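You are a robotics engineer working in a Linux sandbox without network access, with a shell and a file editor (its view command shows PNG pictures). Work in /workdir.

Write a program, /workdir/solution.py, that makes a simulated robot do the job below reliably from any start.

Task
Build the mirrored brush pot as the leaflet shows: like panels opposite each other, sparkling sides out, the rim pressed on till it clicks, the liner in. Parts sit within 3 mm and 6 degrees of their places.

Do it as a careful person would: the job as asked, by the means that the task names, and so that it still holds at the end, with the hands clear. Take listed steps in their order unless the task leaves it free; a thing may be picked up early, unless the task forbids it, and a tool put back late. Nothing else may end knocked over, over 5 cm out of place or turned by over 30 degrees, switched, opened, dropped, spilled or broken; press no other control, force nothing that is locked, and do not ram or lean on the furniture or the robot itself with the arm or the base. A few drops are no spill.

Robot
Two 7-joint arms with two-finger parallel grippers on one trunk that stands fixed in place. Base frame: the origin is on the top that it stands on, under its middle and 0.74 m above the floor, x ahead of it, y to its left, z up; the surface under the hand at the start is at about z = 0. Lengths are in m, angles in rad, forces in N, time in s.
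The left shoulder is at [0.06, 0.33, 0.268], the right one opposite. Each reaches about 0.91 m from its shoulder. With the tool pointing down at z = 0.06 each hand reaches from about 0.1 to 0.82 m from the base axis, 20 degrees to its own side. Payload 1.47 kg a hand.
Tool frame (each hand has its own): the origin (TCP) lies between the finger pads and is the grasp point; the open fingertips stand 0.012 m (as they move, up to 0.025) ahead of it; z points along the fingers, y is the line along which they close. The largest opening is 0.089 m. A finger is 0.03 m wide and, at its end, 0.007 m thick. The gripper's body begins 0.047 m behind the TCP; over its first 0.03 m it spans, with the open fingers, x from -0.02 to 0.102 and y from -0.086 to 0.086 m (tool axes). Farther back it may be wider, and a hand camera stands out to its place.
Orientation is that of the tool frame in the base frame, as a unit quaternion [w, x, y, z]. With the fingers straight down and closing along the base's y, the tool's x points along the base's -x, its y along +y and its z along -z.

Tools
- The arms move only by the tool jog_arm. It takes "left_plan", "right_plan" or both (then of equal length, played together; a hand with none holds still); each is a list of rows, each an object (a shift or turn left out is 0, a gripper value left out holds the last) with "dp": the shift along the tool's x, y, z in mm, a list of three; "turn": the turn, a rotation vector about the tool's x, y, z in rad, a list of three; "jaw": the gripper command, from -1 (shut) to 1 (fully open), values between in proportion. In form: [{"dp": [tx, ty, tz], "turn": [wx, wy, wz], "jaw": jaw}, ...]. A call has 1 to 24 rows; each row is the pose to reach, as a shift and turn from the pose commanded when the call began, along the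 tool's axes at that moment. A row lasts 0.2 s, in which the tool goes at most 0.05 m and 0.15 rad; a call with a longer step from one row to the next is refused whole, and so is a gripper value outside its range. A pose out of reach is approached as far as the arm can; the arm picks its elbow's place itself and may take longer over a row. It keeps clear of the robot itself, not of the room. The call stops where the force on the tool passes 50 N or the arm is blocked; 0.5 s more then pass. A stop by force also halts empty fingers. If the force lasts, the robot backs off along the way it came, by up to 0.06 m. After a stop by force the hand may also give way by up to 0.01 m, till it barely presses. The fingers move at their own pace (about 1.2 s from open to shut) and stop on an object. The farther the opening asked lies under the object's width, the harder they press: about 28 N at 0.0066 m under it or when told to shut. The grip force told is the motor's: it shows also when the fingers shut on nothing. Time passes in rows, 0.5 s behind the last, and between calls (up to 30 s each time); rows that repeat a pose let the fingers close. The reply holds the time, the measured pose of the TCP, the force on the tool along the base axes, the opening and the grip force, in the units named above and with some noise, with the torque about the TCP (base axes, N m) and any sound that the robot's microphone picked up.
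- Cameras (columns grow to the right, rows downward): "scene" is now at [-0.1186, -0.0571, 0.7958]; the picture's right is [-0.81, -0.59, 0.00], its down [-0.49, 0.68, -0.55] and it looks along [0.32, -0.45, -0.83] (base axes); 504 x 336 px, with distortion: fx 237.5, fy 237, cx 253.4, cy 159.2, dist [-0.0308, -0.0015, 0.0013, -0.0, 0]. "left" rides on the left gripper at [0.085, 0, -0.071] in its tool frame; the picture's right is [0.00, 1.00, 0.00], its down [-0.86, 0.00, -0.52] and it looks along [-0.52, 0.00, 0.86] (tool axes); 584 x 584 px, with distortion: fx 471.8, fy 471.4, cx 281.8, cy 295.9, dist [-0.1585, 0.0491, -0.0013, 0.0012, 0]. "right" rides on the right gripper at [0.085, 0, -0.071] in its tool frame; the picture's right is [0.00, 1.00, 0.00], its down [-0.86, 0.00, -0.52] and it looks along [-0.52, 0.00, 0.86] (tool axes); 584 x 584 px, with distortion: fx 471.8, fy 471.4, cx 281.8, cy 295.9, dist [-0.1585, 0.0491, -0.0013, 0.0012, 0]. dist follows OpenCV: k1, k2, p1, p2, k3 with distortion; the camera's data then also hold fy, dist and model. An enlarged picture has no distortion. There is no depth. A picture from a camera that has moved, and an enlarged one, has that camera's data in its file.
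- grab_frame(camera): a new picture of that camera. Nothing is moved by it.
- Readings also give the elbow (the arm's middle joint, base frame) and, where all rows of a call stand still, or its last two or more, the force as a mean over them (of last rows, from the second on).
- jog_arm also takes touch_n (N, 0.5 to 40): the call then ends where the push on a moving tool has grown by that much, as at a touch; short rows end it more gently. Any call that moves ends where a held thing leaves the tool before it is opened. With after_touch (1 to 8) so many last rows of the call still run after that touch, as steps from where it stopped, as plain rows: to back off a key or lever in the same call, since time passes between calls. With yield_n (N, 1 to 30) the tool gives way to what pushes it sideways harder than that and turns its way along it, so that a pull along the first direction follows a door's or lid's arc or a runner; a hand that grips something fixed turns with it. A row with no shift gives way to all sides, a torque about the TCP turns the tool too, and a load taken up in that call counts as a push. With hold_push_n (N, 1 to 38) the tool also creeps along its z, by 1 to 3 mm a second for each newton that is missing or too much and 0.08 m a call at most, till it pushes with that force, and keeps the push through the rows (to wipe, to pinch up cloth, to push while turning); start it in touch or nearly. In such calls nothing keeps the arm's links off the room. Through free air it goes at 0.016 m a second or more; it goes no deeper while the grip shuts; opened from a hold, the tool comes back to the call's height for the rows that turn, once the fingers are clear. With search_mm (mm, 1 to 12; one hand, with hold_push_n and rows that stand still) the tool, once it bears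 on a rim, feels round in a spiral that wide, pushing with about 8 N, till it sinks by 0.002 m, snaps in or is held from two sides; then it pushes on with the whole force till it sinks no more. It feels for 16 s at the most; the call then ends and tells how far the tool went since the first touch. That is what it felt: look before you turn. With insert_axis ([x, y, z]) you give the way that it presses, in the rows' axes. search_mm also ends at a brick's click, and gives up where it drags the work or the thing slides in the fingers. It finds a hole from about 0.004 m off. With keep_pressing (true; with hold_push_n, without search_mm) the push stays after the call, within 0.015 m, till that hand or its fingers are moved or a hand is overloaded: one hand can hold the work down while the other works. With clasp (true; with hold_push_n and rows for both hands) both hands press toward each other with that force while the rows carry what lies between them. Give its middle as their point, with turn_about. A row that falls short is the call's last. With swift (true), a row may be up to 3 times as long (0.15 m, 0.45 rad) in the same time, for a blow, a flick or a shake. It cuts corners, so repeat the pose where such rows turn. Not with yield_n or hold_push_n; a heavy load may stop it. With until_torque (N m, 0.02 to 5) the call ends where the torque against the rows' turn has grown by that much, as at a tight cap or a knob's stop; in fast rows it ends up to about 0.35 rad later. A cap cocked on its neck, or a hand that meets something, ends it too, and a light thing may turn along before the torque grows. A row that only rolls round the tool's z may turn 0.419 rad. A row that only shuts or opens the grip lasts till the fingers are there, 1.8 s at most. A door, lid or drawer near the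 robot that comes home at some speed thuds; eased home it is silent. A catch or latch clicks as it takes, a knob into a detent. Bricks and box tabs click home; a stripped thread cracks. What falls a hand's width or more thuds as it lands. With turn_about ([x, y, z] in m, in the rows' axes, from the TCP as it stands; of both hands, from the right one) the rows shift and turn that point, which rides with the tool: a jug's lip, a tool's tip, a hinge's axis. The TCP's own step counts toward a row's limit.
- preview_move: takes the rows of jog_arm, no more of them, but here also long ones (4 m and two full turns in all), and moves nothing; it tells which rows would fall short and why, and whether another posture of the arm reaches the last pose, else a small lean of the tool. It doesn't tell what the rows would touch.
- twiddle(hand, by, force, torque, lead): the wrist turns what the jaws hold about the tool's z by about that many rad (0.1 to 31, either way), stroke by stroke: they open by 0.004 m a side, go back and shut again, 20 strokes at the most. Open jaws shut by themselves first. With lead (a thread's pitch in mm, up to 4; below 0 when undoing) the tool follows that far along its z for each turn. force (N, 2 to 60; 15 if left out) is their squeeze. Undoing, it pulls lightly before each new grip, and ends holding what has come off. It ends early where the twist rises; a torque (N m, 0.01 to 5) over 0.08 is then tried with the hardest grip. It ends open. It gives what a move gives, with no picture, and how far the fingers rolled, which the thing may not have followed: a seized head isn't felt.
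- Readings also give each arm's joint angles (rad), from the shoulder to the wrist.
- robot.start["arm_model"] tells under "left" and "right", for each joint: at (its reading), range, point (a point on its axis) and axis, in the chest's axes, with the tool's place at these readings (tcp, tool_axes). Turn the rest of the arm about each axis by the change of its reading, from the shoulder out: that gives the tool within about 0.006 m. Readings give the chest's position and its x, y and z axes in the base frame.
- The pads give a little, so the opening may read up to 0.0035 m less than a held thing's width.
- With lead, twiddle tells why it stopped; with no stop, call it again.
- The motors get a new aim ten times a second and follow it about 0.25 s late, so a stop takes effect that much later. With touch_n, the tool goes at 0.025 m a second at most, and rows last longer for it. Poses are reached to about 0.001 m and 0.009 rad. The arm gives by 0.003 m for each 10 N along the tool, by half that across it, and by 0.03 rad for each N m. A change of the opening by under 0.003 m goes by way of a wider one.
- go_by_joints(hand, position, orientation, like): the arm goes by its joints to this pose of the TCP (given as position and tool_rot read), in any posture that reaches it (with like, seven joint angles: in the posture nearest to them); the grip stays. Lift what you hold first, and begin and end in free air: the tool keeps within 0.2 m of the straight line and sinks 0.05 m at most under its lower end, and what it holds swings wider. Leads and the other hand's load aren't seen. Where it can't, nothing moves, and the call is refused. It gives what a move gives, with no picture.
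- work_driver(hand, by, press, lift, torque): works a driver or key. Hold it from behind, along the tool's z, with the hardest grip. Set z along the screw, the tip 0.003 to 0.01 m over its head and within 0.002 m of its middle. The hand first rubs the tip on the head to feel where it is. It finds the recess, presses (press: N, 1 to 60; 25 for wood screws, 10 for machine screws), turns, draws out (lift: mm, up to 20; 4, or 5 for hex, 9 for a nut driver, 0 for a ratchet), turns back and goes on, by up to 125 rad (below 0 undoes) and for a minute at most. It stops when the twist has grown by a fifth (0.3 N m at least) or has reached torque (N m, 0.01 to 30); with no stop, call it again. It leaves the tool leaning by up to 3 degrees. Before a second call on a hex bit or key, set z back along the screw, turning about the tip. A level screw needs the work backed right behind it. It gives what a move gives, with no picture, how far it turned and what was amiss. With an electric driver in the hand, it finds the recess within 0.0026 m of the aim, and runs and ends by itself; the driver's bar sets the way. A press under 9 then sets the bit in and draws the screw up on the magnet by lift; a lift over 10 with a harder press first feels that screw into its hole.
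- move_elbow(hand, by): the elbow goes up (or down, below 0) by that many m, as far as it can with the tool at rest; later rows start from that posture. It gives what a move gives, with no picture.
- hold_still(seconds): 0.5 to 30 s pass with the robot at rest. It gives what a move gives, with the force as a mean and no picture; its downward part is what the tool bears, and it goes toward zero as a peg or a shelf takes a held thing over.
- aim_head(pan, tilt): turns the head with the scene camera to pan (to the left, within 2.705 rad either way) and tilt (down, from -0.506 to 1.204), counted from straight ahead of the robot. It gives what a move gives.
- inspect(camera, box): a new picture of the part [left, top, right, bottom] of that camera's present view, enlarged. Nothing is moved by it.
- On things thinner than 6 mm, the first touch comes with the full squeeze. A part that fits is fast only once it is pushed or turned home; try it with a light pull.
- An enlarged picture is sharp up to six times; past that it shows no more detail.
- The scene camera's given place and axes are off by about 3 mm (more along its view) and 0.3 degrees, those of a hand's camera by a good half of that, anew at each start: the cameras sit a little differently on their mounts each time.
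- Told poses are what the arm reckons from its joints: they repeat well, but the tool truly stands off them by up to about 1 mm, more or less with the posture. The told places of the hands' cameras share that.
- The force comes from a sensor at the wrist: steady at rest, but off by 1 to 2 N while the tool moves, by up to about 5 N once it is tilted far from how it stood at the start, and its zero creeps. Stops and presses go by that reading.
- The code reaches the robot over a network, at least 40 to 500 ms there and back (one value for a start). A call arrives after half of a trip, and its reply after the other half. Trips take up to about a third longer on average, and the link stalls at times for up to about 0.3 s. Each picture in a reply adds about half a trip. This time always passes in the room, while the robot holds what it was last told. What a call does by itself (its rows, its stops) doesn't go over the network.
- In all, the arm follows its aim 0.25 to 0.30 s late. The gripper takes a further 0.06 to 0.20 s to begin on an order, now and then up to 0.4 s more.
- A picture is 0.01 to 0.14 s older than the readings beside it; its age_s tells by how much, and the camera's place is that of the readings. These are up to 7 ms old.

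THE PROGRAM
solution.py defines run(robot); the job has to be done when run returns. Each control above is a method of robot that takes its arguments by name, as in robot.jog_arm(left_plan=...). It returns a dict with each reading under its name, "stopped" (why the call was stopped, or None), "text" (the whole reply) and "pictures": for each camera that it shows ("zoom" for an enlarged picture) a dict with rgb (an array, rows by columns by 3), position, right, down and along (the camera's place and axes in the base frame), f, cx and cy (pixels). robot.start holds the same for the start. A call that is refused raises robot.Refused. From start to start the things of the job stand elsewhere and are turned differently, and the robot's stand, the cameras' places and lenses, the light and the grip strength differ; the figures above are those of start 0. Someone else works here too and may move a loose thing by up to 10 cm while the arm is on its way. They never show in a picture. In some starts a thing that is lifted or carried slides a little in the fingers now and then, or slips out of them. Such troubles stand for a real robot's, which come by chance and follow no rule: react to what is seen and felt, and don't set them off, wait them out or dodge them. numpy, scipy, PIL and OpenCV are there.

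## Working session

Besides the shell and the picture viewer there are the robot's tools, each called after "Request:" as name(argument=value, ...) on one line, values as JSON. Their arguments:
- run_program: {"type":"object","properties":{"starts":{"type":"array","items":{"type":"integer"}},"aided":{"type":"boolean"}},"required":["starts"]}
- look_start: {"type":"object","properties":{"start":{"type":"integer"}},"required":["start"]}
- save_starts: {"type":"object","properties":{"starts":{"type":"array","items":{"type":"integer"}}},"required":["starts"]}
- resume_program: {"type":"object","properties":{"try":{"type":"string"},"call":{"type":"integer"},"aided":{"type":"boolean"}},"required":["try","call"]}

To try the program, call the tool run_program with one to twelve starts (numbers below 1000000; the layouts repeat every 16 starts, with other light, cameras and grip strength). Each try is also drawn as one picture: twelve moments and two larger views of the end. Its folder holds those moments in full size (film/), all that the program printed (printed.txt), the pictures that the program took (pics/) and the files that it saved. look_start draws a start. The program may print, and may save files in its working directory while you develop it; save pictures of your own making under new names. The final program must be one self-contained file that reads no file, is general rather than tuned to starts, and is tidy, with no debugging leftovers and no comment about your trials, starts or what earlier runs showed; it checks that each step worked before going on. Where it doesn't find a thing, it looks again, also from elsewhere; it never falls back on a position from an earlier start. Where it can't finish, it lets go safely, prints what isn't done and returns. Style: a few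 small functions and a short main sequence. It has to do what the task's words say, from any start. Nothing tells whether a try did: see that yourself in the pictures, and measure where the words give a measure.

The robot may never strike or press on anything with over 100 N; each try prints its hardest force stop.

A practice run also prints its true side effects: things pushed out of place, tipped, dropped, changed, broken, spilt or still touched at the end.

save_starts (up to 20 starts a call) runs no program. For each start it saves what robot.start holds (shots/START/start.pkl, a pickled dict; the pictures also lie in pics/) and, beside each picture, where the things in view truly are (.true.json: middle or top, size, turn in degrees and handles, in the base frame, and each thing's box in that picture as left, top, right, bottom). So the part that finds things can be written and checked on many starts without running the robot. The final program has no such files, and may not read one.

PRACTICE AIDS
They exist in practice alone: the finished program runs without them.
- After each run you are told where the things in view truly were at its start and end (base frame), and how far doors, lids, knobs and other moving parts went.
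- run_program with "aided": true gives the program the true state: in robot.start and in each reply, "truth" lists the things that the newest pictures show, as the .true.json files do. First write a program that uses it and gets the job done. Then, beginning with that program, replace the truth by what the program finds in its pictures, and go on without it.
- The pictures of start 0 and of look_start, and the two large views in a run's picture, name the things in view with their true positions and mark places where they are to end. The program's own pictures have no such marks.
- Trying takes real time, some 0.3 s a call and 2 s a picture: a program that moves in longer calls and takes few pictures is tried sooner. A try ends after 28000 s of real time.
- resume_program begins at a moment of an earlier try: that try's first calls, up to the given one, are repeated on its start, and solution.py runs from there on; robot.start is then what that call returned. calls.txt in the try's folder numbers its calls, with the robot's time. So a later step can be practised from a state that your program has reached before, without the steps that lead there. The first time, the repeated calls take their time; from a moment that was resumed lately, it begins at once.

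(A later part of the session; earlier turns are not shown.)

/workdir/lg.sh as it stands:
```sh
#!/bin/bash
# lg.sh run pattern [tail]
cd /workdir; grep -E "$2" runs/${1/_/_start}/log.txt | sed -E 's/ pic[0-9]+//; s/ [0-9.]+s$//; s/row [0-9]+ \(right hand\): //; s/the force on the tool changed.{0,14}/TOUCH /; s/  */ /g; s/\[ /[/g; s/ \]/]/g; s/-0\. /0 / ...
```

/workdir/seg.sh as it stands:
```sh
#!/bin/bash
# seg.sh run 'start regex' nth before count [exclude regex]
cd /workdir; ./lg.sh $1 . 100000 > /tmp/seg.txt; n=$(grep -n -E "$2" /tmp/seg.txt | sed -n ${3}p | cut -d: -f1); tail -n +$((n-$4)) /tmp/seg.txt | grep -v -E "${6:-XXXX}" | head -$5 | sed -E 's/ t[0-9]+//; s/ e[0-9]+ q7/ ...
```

Request:
run_program(starts=[103,104,105,106,107,108,109,110,111,112,113,114], aided=true)

```text
start 103: the program ran to its end; ended at 525 s after 313 calls; force stops 0; side effects: none; picture: runs/034_start103/film.png
truly, at the start (base frame, m): stone pot foot middle [0.222, -0.344, 0.012], turned 115.0 degrees; grooved post middle [0.148, -0.143, 0.079], turned 175.0 degrees; crushed mirror panel middle [0.237, -0.509, 0.064], turned -108.0 degrees; grooved post middle [0.142, -0.201, 0.079], turned 175.0 degrees; glitter panel middle [0.205, -0.597, 0.064], turned -108.0 degrees; grooved post middle [0.205, -0.148, 0.079], turned 175.0 degrees; crushed mirror panel middle [0.287, -0.525, 0.064], turned -108.0 degrees; grooved post middle [0.2, -0.206, 0.079], turned 175.0 degrees; glitter panel middle [0.254, -0.614, 0.064], turned -108.0 degrees; teal pot liner middle [0.08, -0.479, 0.068], turned 53.0 degrees; square pot rim middle [0.173, -0.038, 0.009], turned 83.0 degrees; braced canvas middle [0.27, 0.095, 0.008], turned 0.0 degrees; post block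 middle [0.174, -0.174, 0.012], turned -95.0 degrees; panel block middle [0.246, -0.561, 0.017], turned -108.0 degrees
truly, at the end (base frame, m): stone pot foot middle [0.241, -0.339, 0.012], turned 121.0 degrees; grooved post middle [0.253, -0.29, 0.079], turned -150.0 degrees; crushed mirror panel middle [0.223, -0.308, 0.078], turned -149.0 degrees; grooved post middle [0.228, -0.388, 0.079], turned 31.0 degrees; glitter panel middle [0.21, -0.358, 0.078], turned -59.0 degrees; grooved post middle [0.191, -0.326, 0.079], turned -60.0 degrees; crushed mirror panel middle [0.26, -0.37, 0.078], turned 31.0 degrees; grooved post middle [0.29, -0.351, 0.079], turned 121.0 degrees; glitter panel middle [0.271, -0.32, 0.078], turned 121.0 degrees; teal pot liner middle [0.24, -0.338, 0.092], turned -95.0 degrees; square pot rim middle [0.241, -0.339, 0.143], turned 121.0 degrees; panel block middle [0.246, -0.561, 0.017], turned -108.0 degrees; brush pot leaflet middle [0.495, -0.455, 0.133], turned -81.0 degrees; short frame moulding middle [0.275, 0.295, 0.011], turned -180.0 degrees; short frame moulding middle [0.275, 0.217, 0.011], turned -180.0 degrees; picture frame leaflet middle [0.569, 0.52, 0.133], turned -90.0 degrees
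The pot is built.
VERDICT 10 parts, worst mm/deg [1.4 1. ]

start 104: the program ran to its end; ended at 1083 s after 510 calls; force stops 0; side effects: none; picture: runs/034_start104/film.png
truly, at the start (base frame, m): stone pot foot middle [0.244, -0.448, 0.012], turned -168.0 degrees; crushed mirror panel middle [0.251, -0.6, 0.064], turned -67.0 degrees; grooved post middle [0.188, -0.32, 0.079], turned 175.0 degrees; glitter panel middle [0.285, -0.688, 0.064], turned -67.0 degrees; grooved post middle [0.251, -0.268, 0.079], turned 175.0 degrees; crushed mirror panel middle [0.299, -0.58, 0.064], turned -67.0 degrees; grooved post middle [0.246, -0.325, 0.079], turned 175.0 degrees; glitter panel middle [0.333, -0.667, 0.064], turned -67.0 degrees; teal pot liner middle [0.083, -0.465, 0.068], turned 142.0 degrees; square pot rim middle [0.201, -0.155, 0.009], turned -151.0 degrees; braced canvas middle [0.27, -0.005, 0.008], turned 0.0 degrees; short frame moulding middle [0.275, 0.117, 0.011], turned -180.0 degrees; short frame moulding middle [0.275, 0.195, 0.011], turned -180.0 degrees; panel block middle [0.292, -0.634, 0.017], turned -67.0 degrees; brush pot leaflet middle [0.53, -0.373, 0.133], turned -86.0 degrees; post block middle [0.219, -0.294, 0.012], turned -95.0 degrees
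truly, at the end (base frame, m): stone pot foot middle [0.244, -0.448, 0.012], turned -168.0 degrees; grooved post middle [0.271, -0.406, 0.079], turned -170.0 degrees; crushed mirror panel middle [0.237, -0.413, 0.078], turned -168.0 degrees; grooved post middle [0.286, -0.477, 0.079], turned 102.0 degrees; glitter panel middle [0.208, -0.455, 0.078], turned -79.0 degrees; grooved post middle [0.201, -0.42, 0.079], turned -79.0 degrees; crushed mirror panel middle [0.25, -0.483, 0.078], turned 11.0 degrees; grooved post middle [0.215, -0.491, 0.079], turned 11.0 degrees; glitter panel middle [0.278, -0.442, 0.078], turned 101.0 degrees; teal pot liner middle [0.243, -0.449, 0.092], turned 63.0 degrees; square pot rim middle [0.244, -0.448, 0.143], turned -169.0 degrees; picture frame leaflet middle [0.569, 0.42, 0.133], turned -90.0 degrees; panel block middle [0.292, -0.634, 0.017], turned -67.0 degrees; short frame moulding middle [0.275, 0.195, 0.011], turned -180.0 degrees; brush pot leaflet middle [0.53, -0.373, 0.133], turned -86.0 degrees; short frame moulding middle [0.275, 0.117, 0.011], turned -180.0 degrees
post: it slipped out of the fingers
post: it slipped out of the fingers
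post: the fingers met something on their way
post: the fingers met something on their way
rim: the fingers missed the part
The pot is built.
VERDICT 10 parts, worst mm/deg [1.9 2. ]

start 105: the program ran to its end; ended at 3567 s after 2017 calls; force stops 0; side effects: none; picture: runs/034_start105/film.png
truly, at the start (base frame, m): stone pot foot middle [0.228, -0.343, 0.012], turned 66.0 degrees; grooved post middle [0.206, -0.169, 0.079], turned 180.0 degrees; crushed mirror panel middle [0.231, -0.501, 0.064], turned -78.0 degrees; grooved post middle [0.206, -0.227, 0.079], turned 180.0 degrees; glitter panel middle [0.247, -0.593, 0.064], turned -78.0 degrees; grooved post middle [0.264, -0.169, 0.079], turned 180.0 degrees; crushed mirror panel middle [0.282, -0.49, 0.064], turned -78.0 degrees; grooved post middle [0.264, -0.227, 0.079], turned 180.0 degrees; glitter panel middle [0.298, -0.583, 0.064], turned -78.0 degrees; teal pot liner middle [0.055, -0.513, 0.068], turned 124.0 degrees; square pot rim middle [0.206, -0.071, 0.009], turned 18.0 degrees; panel block middle [0.264, -0.542, 0.017], turned -78.0 degrees; braced canvas middle [0.27, 0.095, 0.008], turned 0.0 degrees; short frame moulding middle [0.275, 0.217, 0.011], turned -180.0 degrees
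truly, at the end (base frame, m): stone pot foot middle [0.251, -0.353, 0.012], turned 59.0 degrees; grooved post middle [0.202, -0.365, 0.079], turned -30.0 degrees; crushed mirror panel middle [0.307, -0.267, 0.022], turned 147.0 degrees; grooved post middle [0.326, -0.439, 0.028], turned 59.0 degrees; glitter panel middle [0.264, -0.327, 0.077], turned 162.0 degrees; grooved post middle [0.24, -0.299, 0.08], turned -121.0 degrees; crushed mirror panel middle [0.213, -0.435, 0.033], turned -13.0 degrees; grooved post middle [0.347, -0.435, 0.008], turned 6.0 degrees; glitter panel middle [0.248, -0.352, 0.067], turned -18.0 degrees; teal pot liner middle [0.055, -0.513, 0.068], turned 124.0 degrees; square pot rim middle [0.195, 0.035, 0.02], turned -113.0 degrees; post block middle [0.235, -0.198, 0.012], turned -90.0 degrees; brush pot leaflet middle [0.515, -0.488, 0.133], turned -75.0 degrees; short frame moulding middle [0.275, 0.295, 0.011], turned -180.0 degrees; short frame moulding middle [0.275, 0.217, 0.011], turned -180.0 degrees; panel block middle [0.264, -0.542, 0.017], turned -78.0 degrees
glitter panel: the foot is not where it was
glitter panel: it was not found
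glitter panel: the foot is not where it was
glitter panel: it does not go in
glitter panel: it does not go in
glitter panel: it does not go in
glitter panel: it does not go in
glitter panel: it does not go in
glitter panel: it does not go in
glitter panel: the foot is not where it was
rim: it does not go in
rim: the foot is not where it was
rim: it does not go in
rim: it does not go in
rim: the foot is not where it was
rim: it does not go in
rim: the foot is not where it was
rim: it does not go in
rim: the foot is not where it was
rim: it does not go in
rim: it does not go in
rim: the fingers met something on their way
rim: the fingers met something on their way
rim: the fingers met something on their way
rim: the fingers met something on their way
rim: the fingers met something on their way
Not set in: rim, liner (too much went wrong with the rim).
VERDICT 5 parts, worst mm/deg [48. 38.]

start 106: the program ran to its end; ended at 511 s after 300 calls; force stops 0; side effects: none; picture: runs/034_start106/film.png
truly, at the start (base frame, m): stone pot foot middle [0.258, -0.48, 0.012], turned -89.0 degrees; grooved post middle [0.025, -0.45, 0.079], turned -163.0 degrees; crushed mirror panel middle [0.176, -0.607, 0.064], turned -93.0 degrees; grooved post middle [0.041, -0.505, 0.079], turned -163.0 degrees; glitter panel middle [0.168, -0.7, 0.064], turned -93.0 degrees; crushed mirror panel middle [0.228, -0.609, 0.064], turned -93.0 degrees; grooved post middle [0.097, -0.489, 0.079], turned -163.0 degrees; glitter panel middle [0.22, -0.703, 0.064], turned -93.0 degrees; teal pot liner middle [0.161, -0.849, 0.068], turned -78.0 degrees; square pot rim middle [0.06, -0.206, 0.009], turned -155.0 degrees; panel block middle [0.198, -0.655, 0.017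], turned -93.0 degrees; braced canvas middle [0.22, -0.055, 0.008], turned 0.0 degrees; short frame moulding middle [0.225, 0.067, 0.011], turned -180.0 degrees; post block middle [0.061, -0.469, 0.012], turned -73.0 degrees; short frame moulding middle [0.225, 0.145, 0.011], turned -180.0 degrees; picture frame leaflet middle [0.519, 0.37, 0.133], turned -90.0 degrees
truly, at the end (base frame, m): stone pot foot middle [0.258, -0.48, 0.012], turned -89.0 degrees; crushed mirror panel middle [0.258, -0.445, 0.078], turned -179.0 degrees; grooved post middle [0.294, -0.444, 0.079], turned -180.0 degrees; glitter panel middle [0.294, -0.481, 0.078], turned 90.0 degrees; grooved post middle [0.222, -0.517, 0.079], turned 1.0 degrees; crushed mirror panel middle [0.259, -0.517, 0.078], turned 1.0 degrees; grooved post middle [0.294, -0.516, 0.079], turned 91.0 degrees; glitter panel middle [0.221, -0.481, 0.078], turned -90.0 degrees; teal pot liner middle [0.258, -0.481, 0.092], turned 102.0 degrees; square pot rim middle [0.258, -0.48, 0.143], turned 0.0 degrees; picture frame leaflet middle [0.519, 0.37, 0.133], turned -90.0 degrees; brush pot leaflet middle [0.487, -0.452, 0.133], turned -90.0 degrees; panel block middle [0.198, -0.655, 0.017], turned -93.0 degrees; post block middle [0.061, -0.469, 0.012], turned -73.0 degrees; short frame moulding middle [0.225, 0.145, 0.011], turned -180.0 degrees; long frame moulding middle [0.25, 0.555, 0.015], turned 0.0 degrees
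The pot is built.
VERDICT 10 parts, worst mm/deg [1.6 1. ]

start 107: the program ran to its end; ended at 501 s after 315 calls; force stops 0; side effects: none; picture: runs/034_start107/film.png
truly, at the start (base frame, m): stone pot foot middle [0.187, -0.389, 0.012], turned 86.0 degrees; grooved post middle [0.269, -0.222, 0.079], turned 176.0 degrees; crushed mirror panel middle [0.1, -0.537, 0.064], turned -118.0 degrees; grooved post middle [0.265, -0.279, 0.079], turned 176.0 degrees; glitter panel middle [0.053, -0.619, 0.064], turned -118.0 degrees; grooved post middle [0.327, -0.225, 0.079], turned 176.0 degrees; crushed mirror panel middle [0.146, -0.562, 0.064], turned -118.0 degrees; grooved post middle [0.323, -0.283, 0.079], turned 176.0 degrees; glitter panel middle [0.098, -0.643, 0.064], turned -118.0 degrees; teal pot liner middle [0.262, -0.63, 0.068], turned 1.0 degrees; square pot rim middle [0.208, -0.107, 0.009], turned 93.0 degrees; post block middle [0.296, -0.252, 0.012], turned -94.0 degrees; braced canvas middle [0.27, 0.045, 0.008], turned 0.0 degrees; panel block middle [0.099, -0.59, 0.017], turned -118.0 degrees; short frame moulding middle [0.275, 0.166, 0.011], turned 180.0 degrees; brush pot leaflet middle [0.503, -0.462, 0.133], turned -98.0 degrees
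truly, at the end (base frame, m): stone pot foot middle [0.225, -0.396, 0.012], turned 93.0 degrees; crushed mirror panel middle [0.189, -0.397, 0.078], turned -87.0 degrees; grooved post middle [0.259, -0.358, 0.079], turned -177.0 degrees; glitter panel middle [0.227, -0.432, 0.078], turned 3.0 degrees; grooved post middle [0.191, -0.433, 0.079], turned 2.0 degrees; crushed mirror panel middle [0.261, -0.393, 0.078], turned 92.0 degrees; grooved post middle [0.263, -0.43, 0.079], turned 93.0 degrees; glitter panel middle [0.224, -0.359, 0.078], turned -177.0 degrees; teal pot liner middle [0.226, -0.396, 0.092], turned -81.0 degrees; square pot rim middle [0.225, -0.396, 0.143], turned 3.0 degrees; brush pot leaflet middle [0.503, -0.462, 0.133], turned -98.0 degrees; picture frame leaflet middle [0.569, 0.47, 0.133], turned -90.0 degrees; short frame moulding middle [0.275, 0.244, 0.011], turned 180.0 degrees; panel block middle [0.099, -0.59, 0.017], turned -118.0 degrees; short frame moulding middle [0.275, 0.166, 0.011], turned 180.0 degrees
The pot is built.
VERDICT 10 parts, worst mm/deg [1.4 1. ]

start 108: the program ran to its end; ended at 542 s after 292 calls; force stops 0; side effects: none; picture: runs/034_start108/film.png
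truly, at the start (base frame, m): stone pot foot middle [0.263, -0.439, 0.012], turned -77.0 degrees; grooved post middle [0.237, -0.259, 0.079], turned 170.0 degrees; crushed mirror panel middle [0.166, -0.624, 0.064], turned -73.0 degrees; grooved post middle [0.227, -0.316, 0.079], turned 170.0 degrees; glitter panel middle [0.191, -0.715, 0.064], turned -73.0 degrees; grooved post middle [0.294, -0.269, 0.079], turned 170.0 degrees; crushed mirror panel middle [0.216, -0.608, 0.064], turned -73.0 degrees; grooved post middle [0.284, -0.326, 0.079], turned 170.0 degrees; glitter panel middle [0.241, -0.699, 0.064], turned -73.0 degrees; teal pot liner middle [0.111, -0.487, 0.068], turned -170.0 degrees; square pot rim middle [0.147, -0.155, 0.009], turned -85.0 degrees; panel block middle [0.203, -0.661, 0.017], turned -73.0 degrees; braced canvas middle [0.27, -0.005, 0.008], turned 0.0 degrees; short frame moulding middle [0.275, 0.117, 0.011], turned -180.0 degrees; post block middle [0.26, -0.293, 0.012], turned -100.0 degrees; short frame moulding middle [0.275, 0.195, 0.011], turned -180.0 degrees
truly, at the end (base frame, m): stone pot foot middle [0.263, -0.439, 0.012], turned -77.0 degrees; grooved post middle [0.306, -0.466, 0.079], turned 103.0 degrees; crushed mirror panel middle [0.298, -0.431, 0.078], turned 103.0 degrees; grooved post middle [0.29, -0.396, 0.079], turned -167.0 degrees; glitter panel middle [0.254, -0.404, 0.078], turned -167.0 degrees; grooved post middle [0.235, -0.482, 0.079], turned 13.0 degrees; crushed mirror panel middle [0.227, -0.447, 0.078], turned -77.0 degrees; grooved post middle [0.219, -0.412, 0.079], turned -77.0 degrees; glitter panel middle [0.27, -0.475, 0.078], turned 13.0 degrees; teal pot liner middle [0.263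, -0.44, 0.092], turned 114.0 degrees; square pot rim middle [0.263, -0.439, 0.143], turned -167.0 degrees; picture frame leaflet middle [0.569, 0.42, 0.133], turned -90.0 degrees; brush pot leaflet middle [0.516, -0.487, 0.133], turned -72.0 degrees; panel block middle [0.203, -0.661, 0.017], turned -73.0 degrees; short frame moulding middle [0.275, 0.195, 0.011], turned -180.0 degrees; short frame moulding middle [0.275, 0.117, 0.011], turned -180.0 degrees
The pot is built.
VERDICT 10 parts, worst mm/deg [1.4 0. ]

start 109: the program ran to its end; ended at 552 s after 294 calls; force stops 0; side effects: none; picture: runs/034_start109/film.png
truly, at the start (base frame, m): stone pot foot middle [0.255, -0.458, 0.012], turned -9.0 degrees; grooved post middle [0.254, -0.273, 0.079], turned -179.0 degrees; crushed mirror panel middle [0.277, -0.602, 0.064], turned -93.0 degrees; grooved post middle [0.255, -0.331, 0.079], turned -179.0 degrees; glitter panel middle [0.269, -0.695, 0.064], turned -93.0 degrees; grooved post middle [0.312, -0.272, 0.079], turned -179.0 degrees; crushed mirror panel middle [0.329, -0.604, 0.064], turned -93.0 degrees; grooved post middle [0.313, -0.33, 0.079], turned -179.0 degrees; glitter panel middle [0.321, -0.698, 0.064], turned -93.0 degrees; teal pot liner middle [0.201, -0.739, 0.068], turned -173.0 degrees; square pot rim middle [0.084, -0.16, 0.009], turned -151.0 degrees; braced canvas middle [0.27, -0.005, 0.008], turned 0.0 degrees; panel block middle [0.299, -0.65, 0.017], turned -93.0 degrees; short frame moulding middle [0.275, 0.117, 0.011], turned -180.0 degrees; post block middle [0.284, -0.301, 0.012], turned -89.0 degrees; short frame moulding middle [0.275, 0.195, 0.011], turned -180.0 degrees
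truly, at the end (base frame, m): stone pot foot middle [0.255, -0.458, 0.012], turned -9.0 degrees; grooved post middle [0.214, -0.487, 0.079], turned -9.0 degrees; crushed mirror panel middle [0.219, -0.452, 0.078], turned -99.0 degrees; grooved post middle [0.285, -0.499, 0.079], turned 81.0 degrees; glitter panel middle [0.249, -0.493, 0.078], turned -9.0 degrees; grooved post middle [0.225, -0.416, 0.079], turned -100.0 degrees; crushed mirror panel middle [0.29, -0.463, 0.078], turned 81.0 degrees; grooved post middle [0.296, -0.428, 0.079], turned 171.0 degrees; glitter panel middle [0.261, -0.422, 0.078], turned 170.0 degrees; teal pot liner middle [0.256, -0.458, 0.092], turned -93.0 degrees; square pot rim middle [0.255, -0.458, 0.143], turned -99.0 degrees; picture frame leaflet middle [0.569, 0.42, 0.133], turned -90.0 degrees; panel block middle [0.299, -0.65, 0.017], turned -93.0 degrees; brush pot leaflet middle [0.507, -0.464, 0.133], turned -100.0 degrees; short frame moulding middle [0.275, 0.195, 0.011], turned -180.0 degrees; short frame moulding middle [0.275, 0.117, 0.011], turned -180.0 degrees
The pot is built.
VERDICT 10 parts, worst mm/deg [1. 1.]

start 110: the program ran to its end; ended at 567 s after 315 calls; force stops 0; side effects: none; picture: runs/034_start110/film.png
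truly, at the start (base frame, m): stone pot foot middle [0.187, -0.403, 0.012], turned 80.0 degrees; grooved post middle [0.203, -0.234, 0.079], turned 178.0 degrees; crushed mirror panel middle [0.255, -0.541, 0.064], turned -97.0 degrees; grooved post middle [0.201, -0.292, 0.079], turned 178.0 degrees; glitter panel middle [0.24, -0.634, 0.064], turned -97.0 degrees; grooved post middle [0.261, -0.235, 0.079], turned 178.0 degrees; crushed mirror panel middle [0.307, -0.547, 0.064], turned -97.0 degrees; grooved post middle [0.259, -0.293, 0.079], turned 178.0 degrees; glitter panel middle [0.292, -0.64, 0.064], turned -97.0 degrees; teal pot liner middle [0.051, -0.507, 0.068], turned 46.0 degrees; square pot rim middle [0.414, -0.121, 0.009], turned 129.0 degrees; braced canvas middle [0.27, 0.045, 0.008], turned 0.0 degrees; panel block middle [0.274, -0.591, 0.017], turned -97.0 degrees; short frame moulding middle [0.275, 0.166, 0.011], turned 180.0 degrees; short frame moulding middle [0.275, 0.244, 0.011], turned 180.0 degrees
truly, at the end (base frame, m): stone pot foot middle [0.221, -0.412, 0.012], turned 87.0 degrees; grooved post middle [0.255, -0.45, 0.079], turned 87.0 degrees; crushed mirror panel middle [0.22, -0.448, 0.078], turned -3.0 degrees; grooved post middle [0.259, -0.378, 0.079], turned 177.0 degrees; glitter panel middle [0.185, -0.409, 0.078], turned -92.0 degrees; crushed mirror panel middle [0.224, -0.376, 0.078], turned 177.0 degrees; grooved post middle [0.183, -0.446, 0.079], turned -2.0 degrees; glitter panel middle [0.258, -0.413, 0.078], turned 87.0 degrees; teal pot liner middle [0.22, -0.412, 0.092], turned -138.0 degrees; square pot rim middle [0.221, -0.412, 0.143], turned -93.0 degrees; panel block middle [0.273, -0.591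, 0.017], turned -97.0 degrees; picture frame leaflet middle [0.569, 0.47, 0.133], turned -90.0 degrees; short frame moulding middle [0.275, 0.244, 0.011], turned 180.0 degrees; brush pot leaflet middle [0.54, -0.467, 0.133], turned -75.0 degrees; short frame moulding middle [0.275, 0.166, 0.011], turned 180.0 degrees
The pot is built.
VERDICT 10 parts, worst mm/deg [1.4 1. ]

start 111: the program ran to its end; ended at 519 s after 299 calls; force stops 0; side effects: none; picture: runs/034_start111/film.png
truly, at the start (base frame, m): stone pot foot middle [0.221, -0.262, 0.012], turned 85.0 degrees; grooved post middle [0.099, -0.08, 0.079], turned -174.0 degrees; crushed mirror panel middle [0.263, -0.397, 0.064], turned -78.0 degrees; grooved post middle [0.105, -0.137, 0.079], turned -174.0 degrees; glitter panel middle [0.279, -0.489, 0.064], turned -78.0 degrees; grooved post middle [0.157, -0.074, 0.079], turned -174.0 degrees; crushed mirror panel middle [0.314, -0.386, 0.064], turned -78.0 degrees; grooved post middle [0.163, -0.132, 0.079], turned -174.0 degrees; glitter panel middle [0.33, -0.478, 0.064], turned -78.0 degrees; teal pot liner middle [0.143, -0.432, 0.068], turned 130.0 degrees; square pot rim middle [0.361, 0.024, 0.009], turned 6.0 degrees; brush pot leaflet middle [0.547, -0.238, 0.133], turned -89.0 degrees; braced canvas middle [0.27, 0.195, 0.008], turned 0.0 degrees; panel block middle [0.297, -0.438, 0.017], turned -78.0 degrees; post block middle [0.131, -0.106, 0.012], turned -84.0 degrees
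truly, at the end (base frame, m): stone pot foot middle [0.221, -0.262, 0.012], turned 85.0 degrees; grooved post middle [0.26, -0.23, 0.079], turned 175.0 degrees; crushed mirror panel middle [0.257, -0.265, 0.078], turned 85.0 degrees; grooved post middle [0.182, -0.294, 0.079], turned -3.0 degrees; glitter panel middle [0.218, -0.297, 0.078], turned -5.0 degrees; grooved post middle [0.253, -0.301, 0.079], turned 84.0 degrees; crushed mirror panel middle [0.185, -0.259, 0.078], turned -95.0 degrees; grooved post middle [0.188, -0.223, 0.079], turned -96.0 degrees; glitter panel middle [0.224, -0.226, 0.078], turned 174.0 degrees; teal pot liner middle [0.219, -0.26, 0.092], turned -55.0 degrees; square pot rim middle [0.221, -0.262, 0.143], turned -95.0 degrees; panel block middle [0.297, -0.438, 0.017], turned -78.0 degrees; braced canvas middle [0.27, 0.195, 0.008], turned 0.0 degrees
The pot is built.
VERDICT 10 parts, worst mm/deg [2.8 2. ]

start 112: the program ran to its end; ended at 528 s after 319 calls; force stops 0; side effects: none; picture: runs/034_start112/film.png
truly, at the start (base frame, m): stone pot foot middle [0.213, -0.393, 0.012], turned 106.0 degrees; grooved post middle [0.194, -0.213, 0.079], turned 177.0 degrees; crushed mirror panel middle [0.289, -0.536, 0.064], turned -107.0 degrees; glitter panel middle [0.258, -0.625, 0.064], turned -107.0 degrees; grooved post middle [0.252, -0.216, 0.079], turned 177.0 degrees; crushed mirror panel middle [0.338, -0.551, 0.064], turned -107.0 degrees; grooved post middle [0.249, -0.274, 0.079], turned 177.0 degrees; glitter panel middle [0.308, -0.64, 0.064], turned -107.0 degrees; teal pot liner middle [0.113, -0.635, 0.068], turned -17.0 degrees; square pot rim middle [0.081, -0.177, 0.009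], turned -176.0 degrees; braced canvas middle [0.27, 0.045, 0.008], turned 0.0 degrees; post block middle [0.221, -0.244, 0.012], turned -93.0 degrees; short frame moulding middle [0.275, 0.166, 0.011], turned 180.0 degrees; brush pot leaflet middle [0.545, -0.362, 0.133], turned -91.0 degrees; panel block middle [0.298, -0.588, 0.017], turned -107.0 degrees; short frame moulding middle [0.275, 0.244, 0.011], turned 180.0 degrees
truly, at the end (base frame, m): stone pot foot middle [0.232, -0.39, 0.012], turned 112.0 degrees; grooved post middle [0.252, -0.344, 0.079], turned -158.0 degrees; crushed mirror panel middle [0.199, -0.404, 0.078], turned -68.0 degrees; grooved post middle [0.212, -0.437, 0.079], turned 23.0 degrees; glitter panel middle [0.245, -0.424, 0.078], turned 22.0 degrees; grooved post middle [0.185, -0.37, 0.079], turned -69.0 degrees; crushed mirror panel middle [0.265, -0.377, 0.078], turned 112.0 degrees; grooved post middle [0.279, -0.411, 0.079], turned 112.0 degrees; glitter panel middle [0.218, -0.358, 0.078], turned -159.0 degrees; teal pot liner middle [0.231, -0.39, 0.092], turned 95.0 degrees; square pot rim middle [0.232, -0.39, 0.143], turned 21.0 degrees; panel block middle [0.298, -0.588, 0.017], turned -107.0 degrees; picture frame leaflet middle [0.569, 0.47, 0.133], turned -90.0 degrees; short frame moulding middle [0.275, 0.244, 0.011], turned 180.0 degrees; short frame moulding middle [0.275, 0.166, 0.011], turned 180.0 degrees; brush pot leaflet middle [0.545, -0.362, 0.133], turned -91.0 degrees
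The pot is built.
VERDICT 10 parts, worst mm/deg [1.5 1. ]

start 113: the program ran to its end; ended at 505 s after 293 calls; force stops 0; side effects: none; picture: runs/034_start113/film.png
truly, at the start (base frame, m): stone pot foot middle [0.206, -0.226, 0.012], turned -87.0 degrees; grooved post middle [0.116, -0.051, 0.079], turned -178.0 degrees; crushed mirror panel middle [0.226, -0.379, 0.064], turned -62.0 degrees; grooved post middle [0.118, -0.109, 0.079], turned -178.0 degrees; glitter panel middle [0.268, -0.463, 0.064], turned -62.0 degrees; grooved post middle [0.174, -0.049, 0.079], turned -178.0 degrees; crushed mirror panel middle [0.272, -0.354, 0.064], turned -62.0 degrees; grooved post middle [0.176, -0.107, 0.079], turned -178.0 degrees; glitter panel middle [0.314, -0.438, 0.064], turned -62.0 degrees; teal pot liner middle [0.134, -0.455, 0.068], turned 61.0 degrees; square pot rim middle [0.36, -0.019, 0.009], turned -113.0 degrees; post block middle [0.146, -0.079, 0.012], turned -88.0 degrees; panel block middle [0.27, -0.409, 0.017], turned -62.0 degrees; brush pot leaflet middle [0.525, -0.368, 0.133], turned -96.0 degrees; braced canvas middle [0.27, 0.195, 0.008], turned 0.0 degrees
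truly, at the end (base frame, m): stone pot foot middle [0.206, -0.226, 0.012], turned -88.0 degrees; grooved post middle [0.243, -0.261, 0.079], turned 91.0 degrees; crushed mirror panel middle [0.205, -0.19, 0.078], turned -177.0 degrees; grooved post middle [0.24, -0.189, 0.079], turned -178.0 degrees; glitter panel middle [0.242, -0.224, 0.078], turned 92.0 degrees; grooved post middle [0.168, -0.192, 0.079], turned -87.0 degrees; crushed mirror panel middle [0.208, -0.262, 0.078], turned 2.0 degrees; grooved post middle [0.171, -0.264, 0.079], turned 3.0 degrees; glitter panel middle [0.17, -0.227, 0.078], turned -88.0 degrees; teal pot liner middle [0.206, -0.226, 0.092], turned 66.0 degrees; square pot rim middle [0.206, -0.226, 0.143], turned 2.0 degrees; panel block middle [0.27, -0.409, 0.017], turned -62.0 degrees; braced canvas middle [0.27, 0.195, 0.008], turned 0.0 degrees; brush pot leaflet middle [0.525, -0.368, 0.133], turned -96.0 degrees
The pot is built.
VERDICT 10 parts, worst mm/deg [1.1 1. ]

start 114: the program ran to its end; ended at 518 s after 313 calls; force stops 0; side effects: none; picture: runs/034_start114/film.png
truly, at the start (base frame, m): stone pot foot middle [0.197, -0.33, 0.012], turned -94.0 degrees; grooved post middle [0.206, -0.169, 0.079], turned 180.0 degrees; crushed mirror panel middle [0.136, -0.54, 0.064], turned -68.0 degrees; grooved post middle [0.206, -0.227, 0.079], turned 180.0 degrees; glitter panel middle [0.169, -0.628, 0.064], turned -68.0 degrees; grooved post middle [0.264, -0.169, 0.079], turned 180.0 degrees; crushed mirror panel middle [0.184, -0.521, 0.064], turned -68.0 degrees; grooved post middle [0.264, -0.227, 0.079], turned 180.0 degrees; glitter panel middle [0.217, -0.609, 0.064],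 turned -68.0 degrees; teal pot liner middle [0.318, -0.53, 0.068], turned 175.0 degrees; square pot rim middle [0.111, -0.136, 0.009], turned 81.0 degrees; braced canvas middle [0.27, 0.095, 0.008], turned 0.0 degrees; panel block middle [0.176, -0.575, 0.017], turned -68.0 degrees; post block middle [0.235, -0.198, 0.012], turned -90.0 degrees; brush pot leaflet middle [0.528, -0.343, 0.133], turned -80.0 degrees; short frame moulding middle [0.275, 0.217, 0.011], turned -180.0 degrees
truly, at the end (base frame, m): stone pot foot middle [0.235, -0.328, 0.012], turned -100.0 degrees; grooved post middle [0.206, -0.287, 0.079], turned -100.0 degrees; crushed mirror panel middle [0.2, -0.322, 0.078], turned -100.0 degrees; grooved post middle [0.264, -0.37, 0.079], turned 80.0 degrees; glitter panel middle [0.241, -0.293, 0.078], turned 170.0 degrees; grooved post middle [0.193, -0.358, 0.079], turned -10.0 degrees; crushed mirror panel middle [0.27, -0.334, 0.078], turned 80.0 degrees; grooved post middle [0.276, -0.299, 0.079], turned 169.0 degrees; glitter panel middle [0.228, -0.364, 0.078], turned -10.0 degrees; teal pot liner middle [0.236, -0.328, 0.092], turned 75.0 degrees; square pot rim middle [0.235, -0.328, 0.143], turned -10.0 degrees; panel block middle [0.176, -0.575, 0.017], turned -68.0 degrees; short frame moulding middle [0.275, 0.295, 0.011], turned -180.0 degrees; short frame moulding middle [0.275, 0.217, 0.011], turned -180.0 degrees; picture frame leaflet middle [0.569, 0.52, 0.133], turned -90.0 degrees; brush pot leaflet middle [0.528, -0.343, 0.133], turned -80.0 degrees
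The pot is built.
VERDICT 10 parts, worst mm/deg [1. 1.]
```

```bash
cd /workdir; ./seg.sh 034_105 '>>>>' 1 62 75 | cut -c1-170
```

```text
256 command<grip [253.2 -394 162] F [0.6 -0.2 0.2] o23.2 g0 q -1.35 
257 command<move [252.9 -394 231.9] F [0.3 0.1 0.6] o23.2 g0 q -1.36 
 fit#130 locate<worst_lean foot 0.47 [0 0.1 0.7 0 0 0.1] ERR [0.4 0.9 1.6] yaw 0.1 tilt 0/0.2
 fit#131 locate<worst_lean foot 0.39 [0.3 0.1 0.3 0 0 0.1] ERR [0.7 0.8 1.2] yaw 0.1 tilt 0/0.2
 fit#132 worst_lean<straighten post 0.82 [0.2 -0.1 0 -0.1 -0.1 -0] ERR [0.2 -0.1 1.4] yaw 0.1 tilt 0/0.3
 fit#133 worst_lean<straighten post 0.74 [0 0 0 5 -1.7 0] ERR [1 0.1 0] yaw 0.0 tilt 5/5.1
 fit#134 worst_lean<straighten post 0.85 [-0.2 0 0 0 0.2 -0.1] ERR [0.3 0.7 1.2] yaw 0.0 tilt 0/0.3
 fit#135 worst_lean<straighten post 0.57 [-0.1 0.1 0 -0.5 -5.3 0] ERR [0.2 0.7 -0.2] yaw 0.1 tilt 5/5.5
259 command<move [252.9 -394 320.9] F [0.5 0.1 0.5] o23.2 g0 q -1.36 
260 command<swing [201.8 -338.7 319.5] F [0.3 0.2 0.5] o23.2 g0 q -0.84 
261 command<grip [201.8 -338.8 319.4] F [0.2 -0.1 0.6] o36.1 g0 q -0.84 
262 command<move [201.3 -338.2 231.8] F [0.2 -0.1 0.4] o36.1 g0 q -0.79 
 fit#136 locate<take_hold foot 0.45 [-0.4 0.1 -0.4 0 0 -0.3] ERR [0.4 1.1 0.8] yaw -0.2 tilt 0/0.2
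 fit#137 locate<take_hold foot 0.33 [-0.3 0.4 0 0 0 -0.3] ERR [0.7 1.3 1.2] yaw -0.2 tilt 0/0.2
264 command<move [199.6 -341.8 217.2] F [0.2 0.2 0.7] o36.1 g0 q -0.78 
265 command<move [190.5 -358 165.3] F [0.1 0.1 0.7] o36.1 g0 q -0.79 
266 command<grip [190.2 -357.8 165.3] F [-1.6 1 0.8] o8.1 g28 q -0.79 
267 command<grip [191 -358.4 165.3] F [-0.1 0.1 0.7] o23.2 g0 q -0.79 
268 command<move [202.4 -337.5 231.1] F [0.1 0.2 0.4] o23.2 g0 q -0.78 
 fit#138 locate<sits foot 0.45 [-0.1 0.2 -0.2 0 0 0.5] ERR [0.7 1.5 1] yaw 0.3 tilt 0/0.2
 fit#139 locate<sits foot 0.33 [0.4 -0.1 -0.2 0 0 0.1] ERR [1 1 1] yaw -0.1 tilt 0/0.2
 fit#140 sits<set_in panel 0.50 [0 0.1 2.8 1.5 0 -0.8] ERR [-1.4 1.3 -0.3] yaw 1.1 tilt 2/1.7
== step glitter panel fetch
271 command<move [202.2 -337.7 320.5] F [0.3 0.1 0.6] o23.2 g0 q -0.83 
272 command<swing [249.5 -592.9 319.9] F [0.5 0 0.2] o23.2 g0 q 0.43 
273 command<move [248.9 -592.1 180.8] F [0.6 0 0.4] o23.2 g0 q 0.44 
 fit#141 locate<take_hold panel block 0.83 [0.5 0.3 -0.1 0 0 -0.1] ERR [0.8 1.2 0.3] yaw -0.4 tilt 0/0.0
275 command<move [248.3 -591.7 165.9] F [0.4 0.1 0.5] o23.2 g0 q 0.44 
276 command<move [248.7 -592.6 109.5] F [0.4 -0.1 0.4] o23.2 g0 q 0.44 
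277 command<grip [248.6 -592.6 109.6] F [0.3 -0.3 0.4] o3.9 g26 q 0.44 
278 command<move [248.6 -592.2 139.4] F [0.2 -0.1 -0.1] o3.9 g26 q 0.44 
== step glitter panel set_in
279 command<move [248.9 -591.4 314.6] F [0.3 0 -0.2] o3.9 g26 q 0.44 
280 command<swing [270.7 -362.6 314.8] F [0.6 -0.3 -0.3] o3.9 g26 q -1.21 
281 command<move [271.3 -363 276.9] F [0.5 0 -0.3] o3.9 g26 q -1.20 
 fit#142 measure_load<insert panel 0.63 [0.2 0 -1.4 0 0 -0] ERR [0.9 -0.2 1.3] yaw -0.2 tilt 0/0.2 SLID [-0.1 -0.9 -0.1]
 fit#143 measure_load<insert panel 0.65 [-0.5 0 0.2 0 0.3 -0] ERR [0.8 -0.4 1.1] yaw -0.2 tilt 0/0.3 SLID [-0.3 -0.9 1.3]
 fit#144 locate<insert foot 0.55 [-0.3 -0.1 0.4 0 0 0.2] ERR [0.7 1 1.3] yaw 0.1 tilt 0/0.2
 fit#145 locate<insert foot 0.45 [-0.2 -0.1 -0.1 0 0 0.1] ERR [0.7 1 0.9] yaw 0.0 tilt 0/0.2
284 command<move [270.2 -361.9 247.8] F [0.1 0 0.3] o3.9 g26 q -1.20 
285 command<insert [271.3 -362.9 123.6] F [0 0 1.2] o3.9 g25 q -1.21 TOUCH 
286 command<grip [270.6 -362.3 123.5] F [0.3 0.1 0.5] o18.8 g0 q -1.21 
287 command<move [270.6 -362.6 193.9] F [0.2 0 0.4] o18.8 g0 q -1.21 
 fit#146 locate<worst_lean foot 0.54 [-0.5 -0.3 0.1 0 0 0] ERR [0.1 1 0.9] yaw 0.1 tilt 0/0.2
 fit#147 locate<worst_lean foot 0.37 [0.4 0.3 1.3 0 0 0.4] ERR [1.2 1 2.2] yaw 0.5 tilt 0/0.2
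 fit#148 worst_lean<straighten post 0.79 [0.3 0.1 -0.1 -0.2 -1.8 0] ERR [0.9 0.4 2.2] yaw -0.5 tilt 2/1.7
 fit#149 worst_lean<straighten post 0.48 [0 0 0 4 -4.8 0] ERR [0.6 1.2 0.8] yaw 0.3 tilt 6/6.3
 fit#150 worst_lean<straighten post 0.80 [-0.1 -0.1 -0.1 -0.1 0.1 0] ERR [0.5 0.7 2.1] yaw 0.5 tilt 0/0.3
 fit#151 worst_lean<straighten post 0.44 [-0.1 0 0.1 -0.8 -5.2 0] ERR [1.1 0.5 0.8] yaw 0.5 tilt 5/5.4
289 command<move [270.7 -362.6 319.9] F [0.3 0 0.4] o18.8 g0 q -1.21 
290 command<swing [202.5 -338.5 320.1] F [0.4 0.3 0.6] o18.8 g0 q -0.85 
291 command<grip [202.6 -338.5 320.1] F [0.2 0.1 0.7] o36.1 g0 q -0.85 
292 command<move [201.3 -338.4 232.9] F [-0.1 0.4 0.8] o36.1 g0 q -0.80 
 fit#152 locate<take_hold foot 0.49 [-0.3 -0.7 -1.9 0 0 -1] ERR [0.6 0.5 0.2] yaw -0.6 tilt 0/0.2
 fit#153 locate<take_hold foot 0.26 [-0.4 1.6 2.6 0 0 -0.2] ERR [1.6 2.6 4.7] yaw 0.3 tilt 0/0.2
294 command<move [200 -342.1 218.1] F [-0.2 0.1 0.7] o36.1 g0 q -0.78 
295 command<move [190.2 -359.4 165.6] F [-0.1 0.2 0.9] o36.1 g0 q -0.79 
296 command<grip [189.8 -359.4 165.3] F [-1.6 0.9 0.7] o8.1 g28 q -0.80 
297 command<grip [189.8 -359.4 165.3] F [-0.1 0.1 0.8] o23.2 g0 q -0.80 
298 command<move [202.5 -338.3 231.2] F [0.1 0.2 0.5] o23.2 g0 q -0.78 
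 fit#154 locate<worst_lean foot 0.41 [-0.8 0.4 -0.4 0 0 0.8] ERR [0.1 1.2 -0.2] yaw 0.3 tilt 0/0.2
 fit#155 locate<worst_lean foot 0.26 [-0.2 2.3 4.7 0 0 0.8] ERR [1.6 2.6 4.9] yaw 0.3 tilt 0/0.2
>>>> glitter panel: the foot is not where it was
== step glitter panel regroup
300 command<free_hands [202.5 -338.5 230.9] F [0 0.3 0.4] o23.2 g0 q -0.78 
301 LEFT command<free_hands [360.2 330 379.9] F [0.2 -0.2 0] o88.8 g0 q 0.00 
302 command<grip [202.5 -338.5 230.9] F [0.1 0 0.4] o38.4 g0 q -0.78 
303 command<move [213.6 -317.4 296.6] F [-0.2 0.1 0.7] o38.4 g0 q -0.77 
304 LEFT command<move [360.2 330 379.9] F [0.3 -0.2 0] o88.8 g0 q 0.00 
== step glitter panel look_for
305 command<move [213.7 -317.6 320.2] F [0.2 0.1 0.5] o38.4 g0 q -0.78 
306 command<swing [256.5 -314.4 319.7] F [-0.1 0.1 0.9] o38.4 g0 q 2.40 
307 command<grip [256.5 -314.3 319.8] F [0 0.2 0.7] o88.8 g0 q 2.40 
308 command<move [256.6 -314.2 316.8] F [-0.2 0.1 0.9] o88.8 g0 q 2.40 
 fit#156 locate<confirm foot 0.60 [-0.1 0 2.1 0 0 0.8] ERR [0.5 0.6 2.4] yaw 0.2 tilt 0/0.2
```

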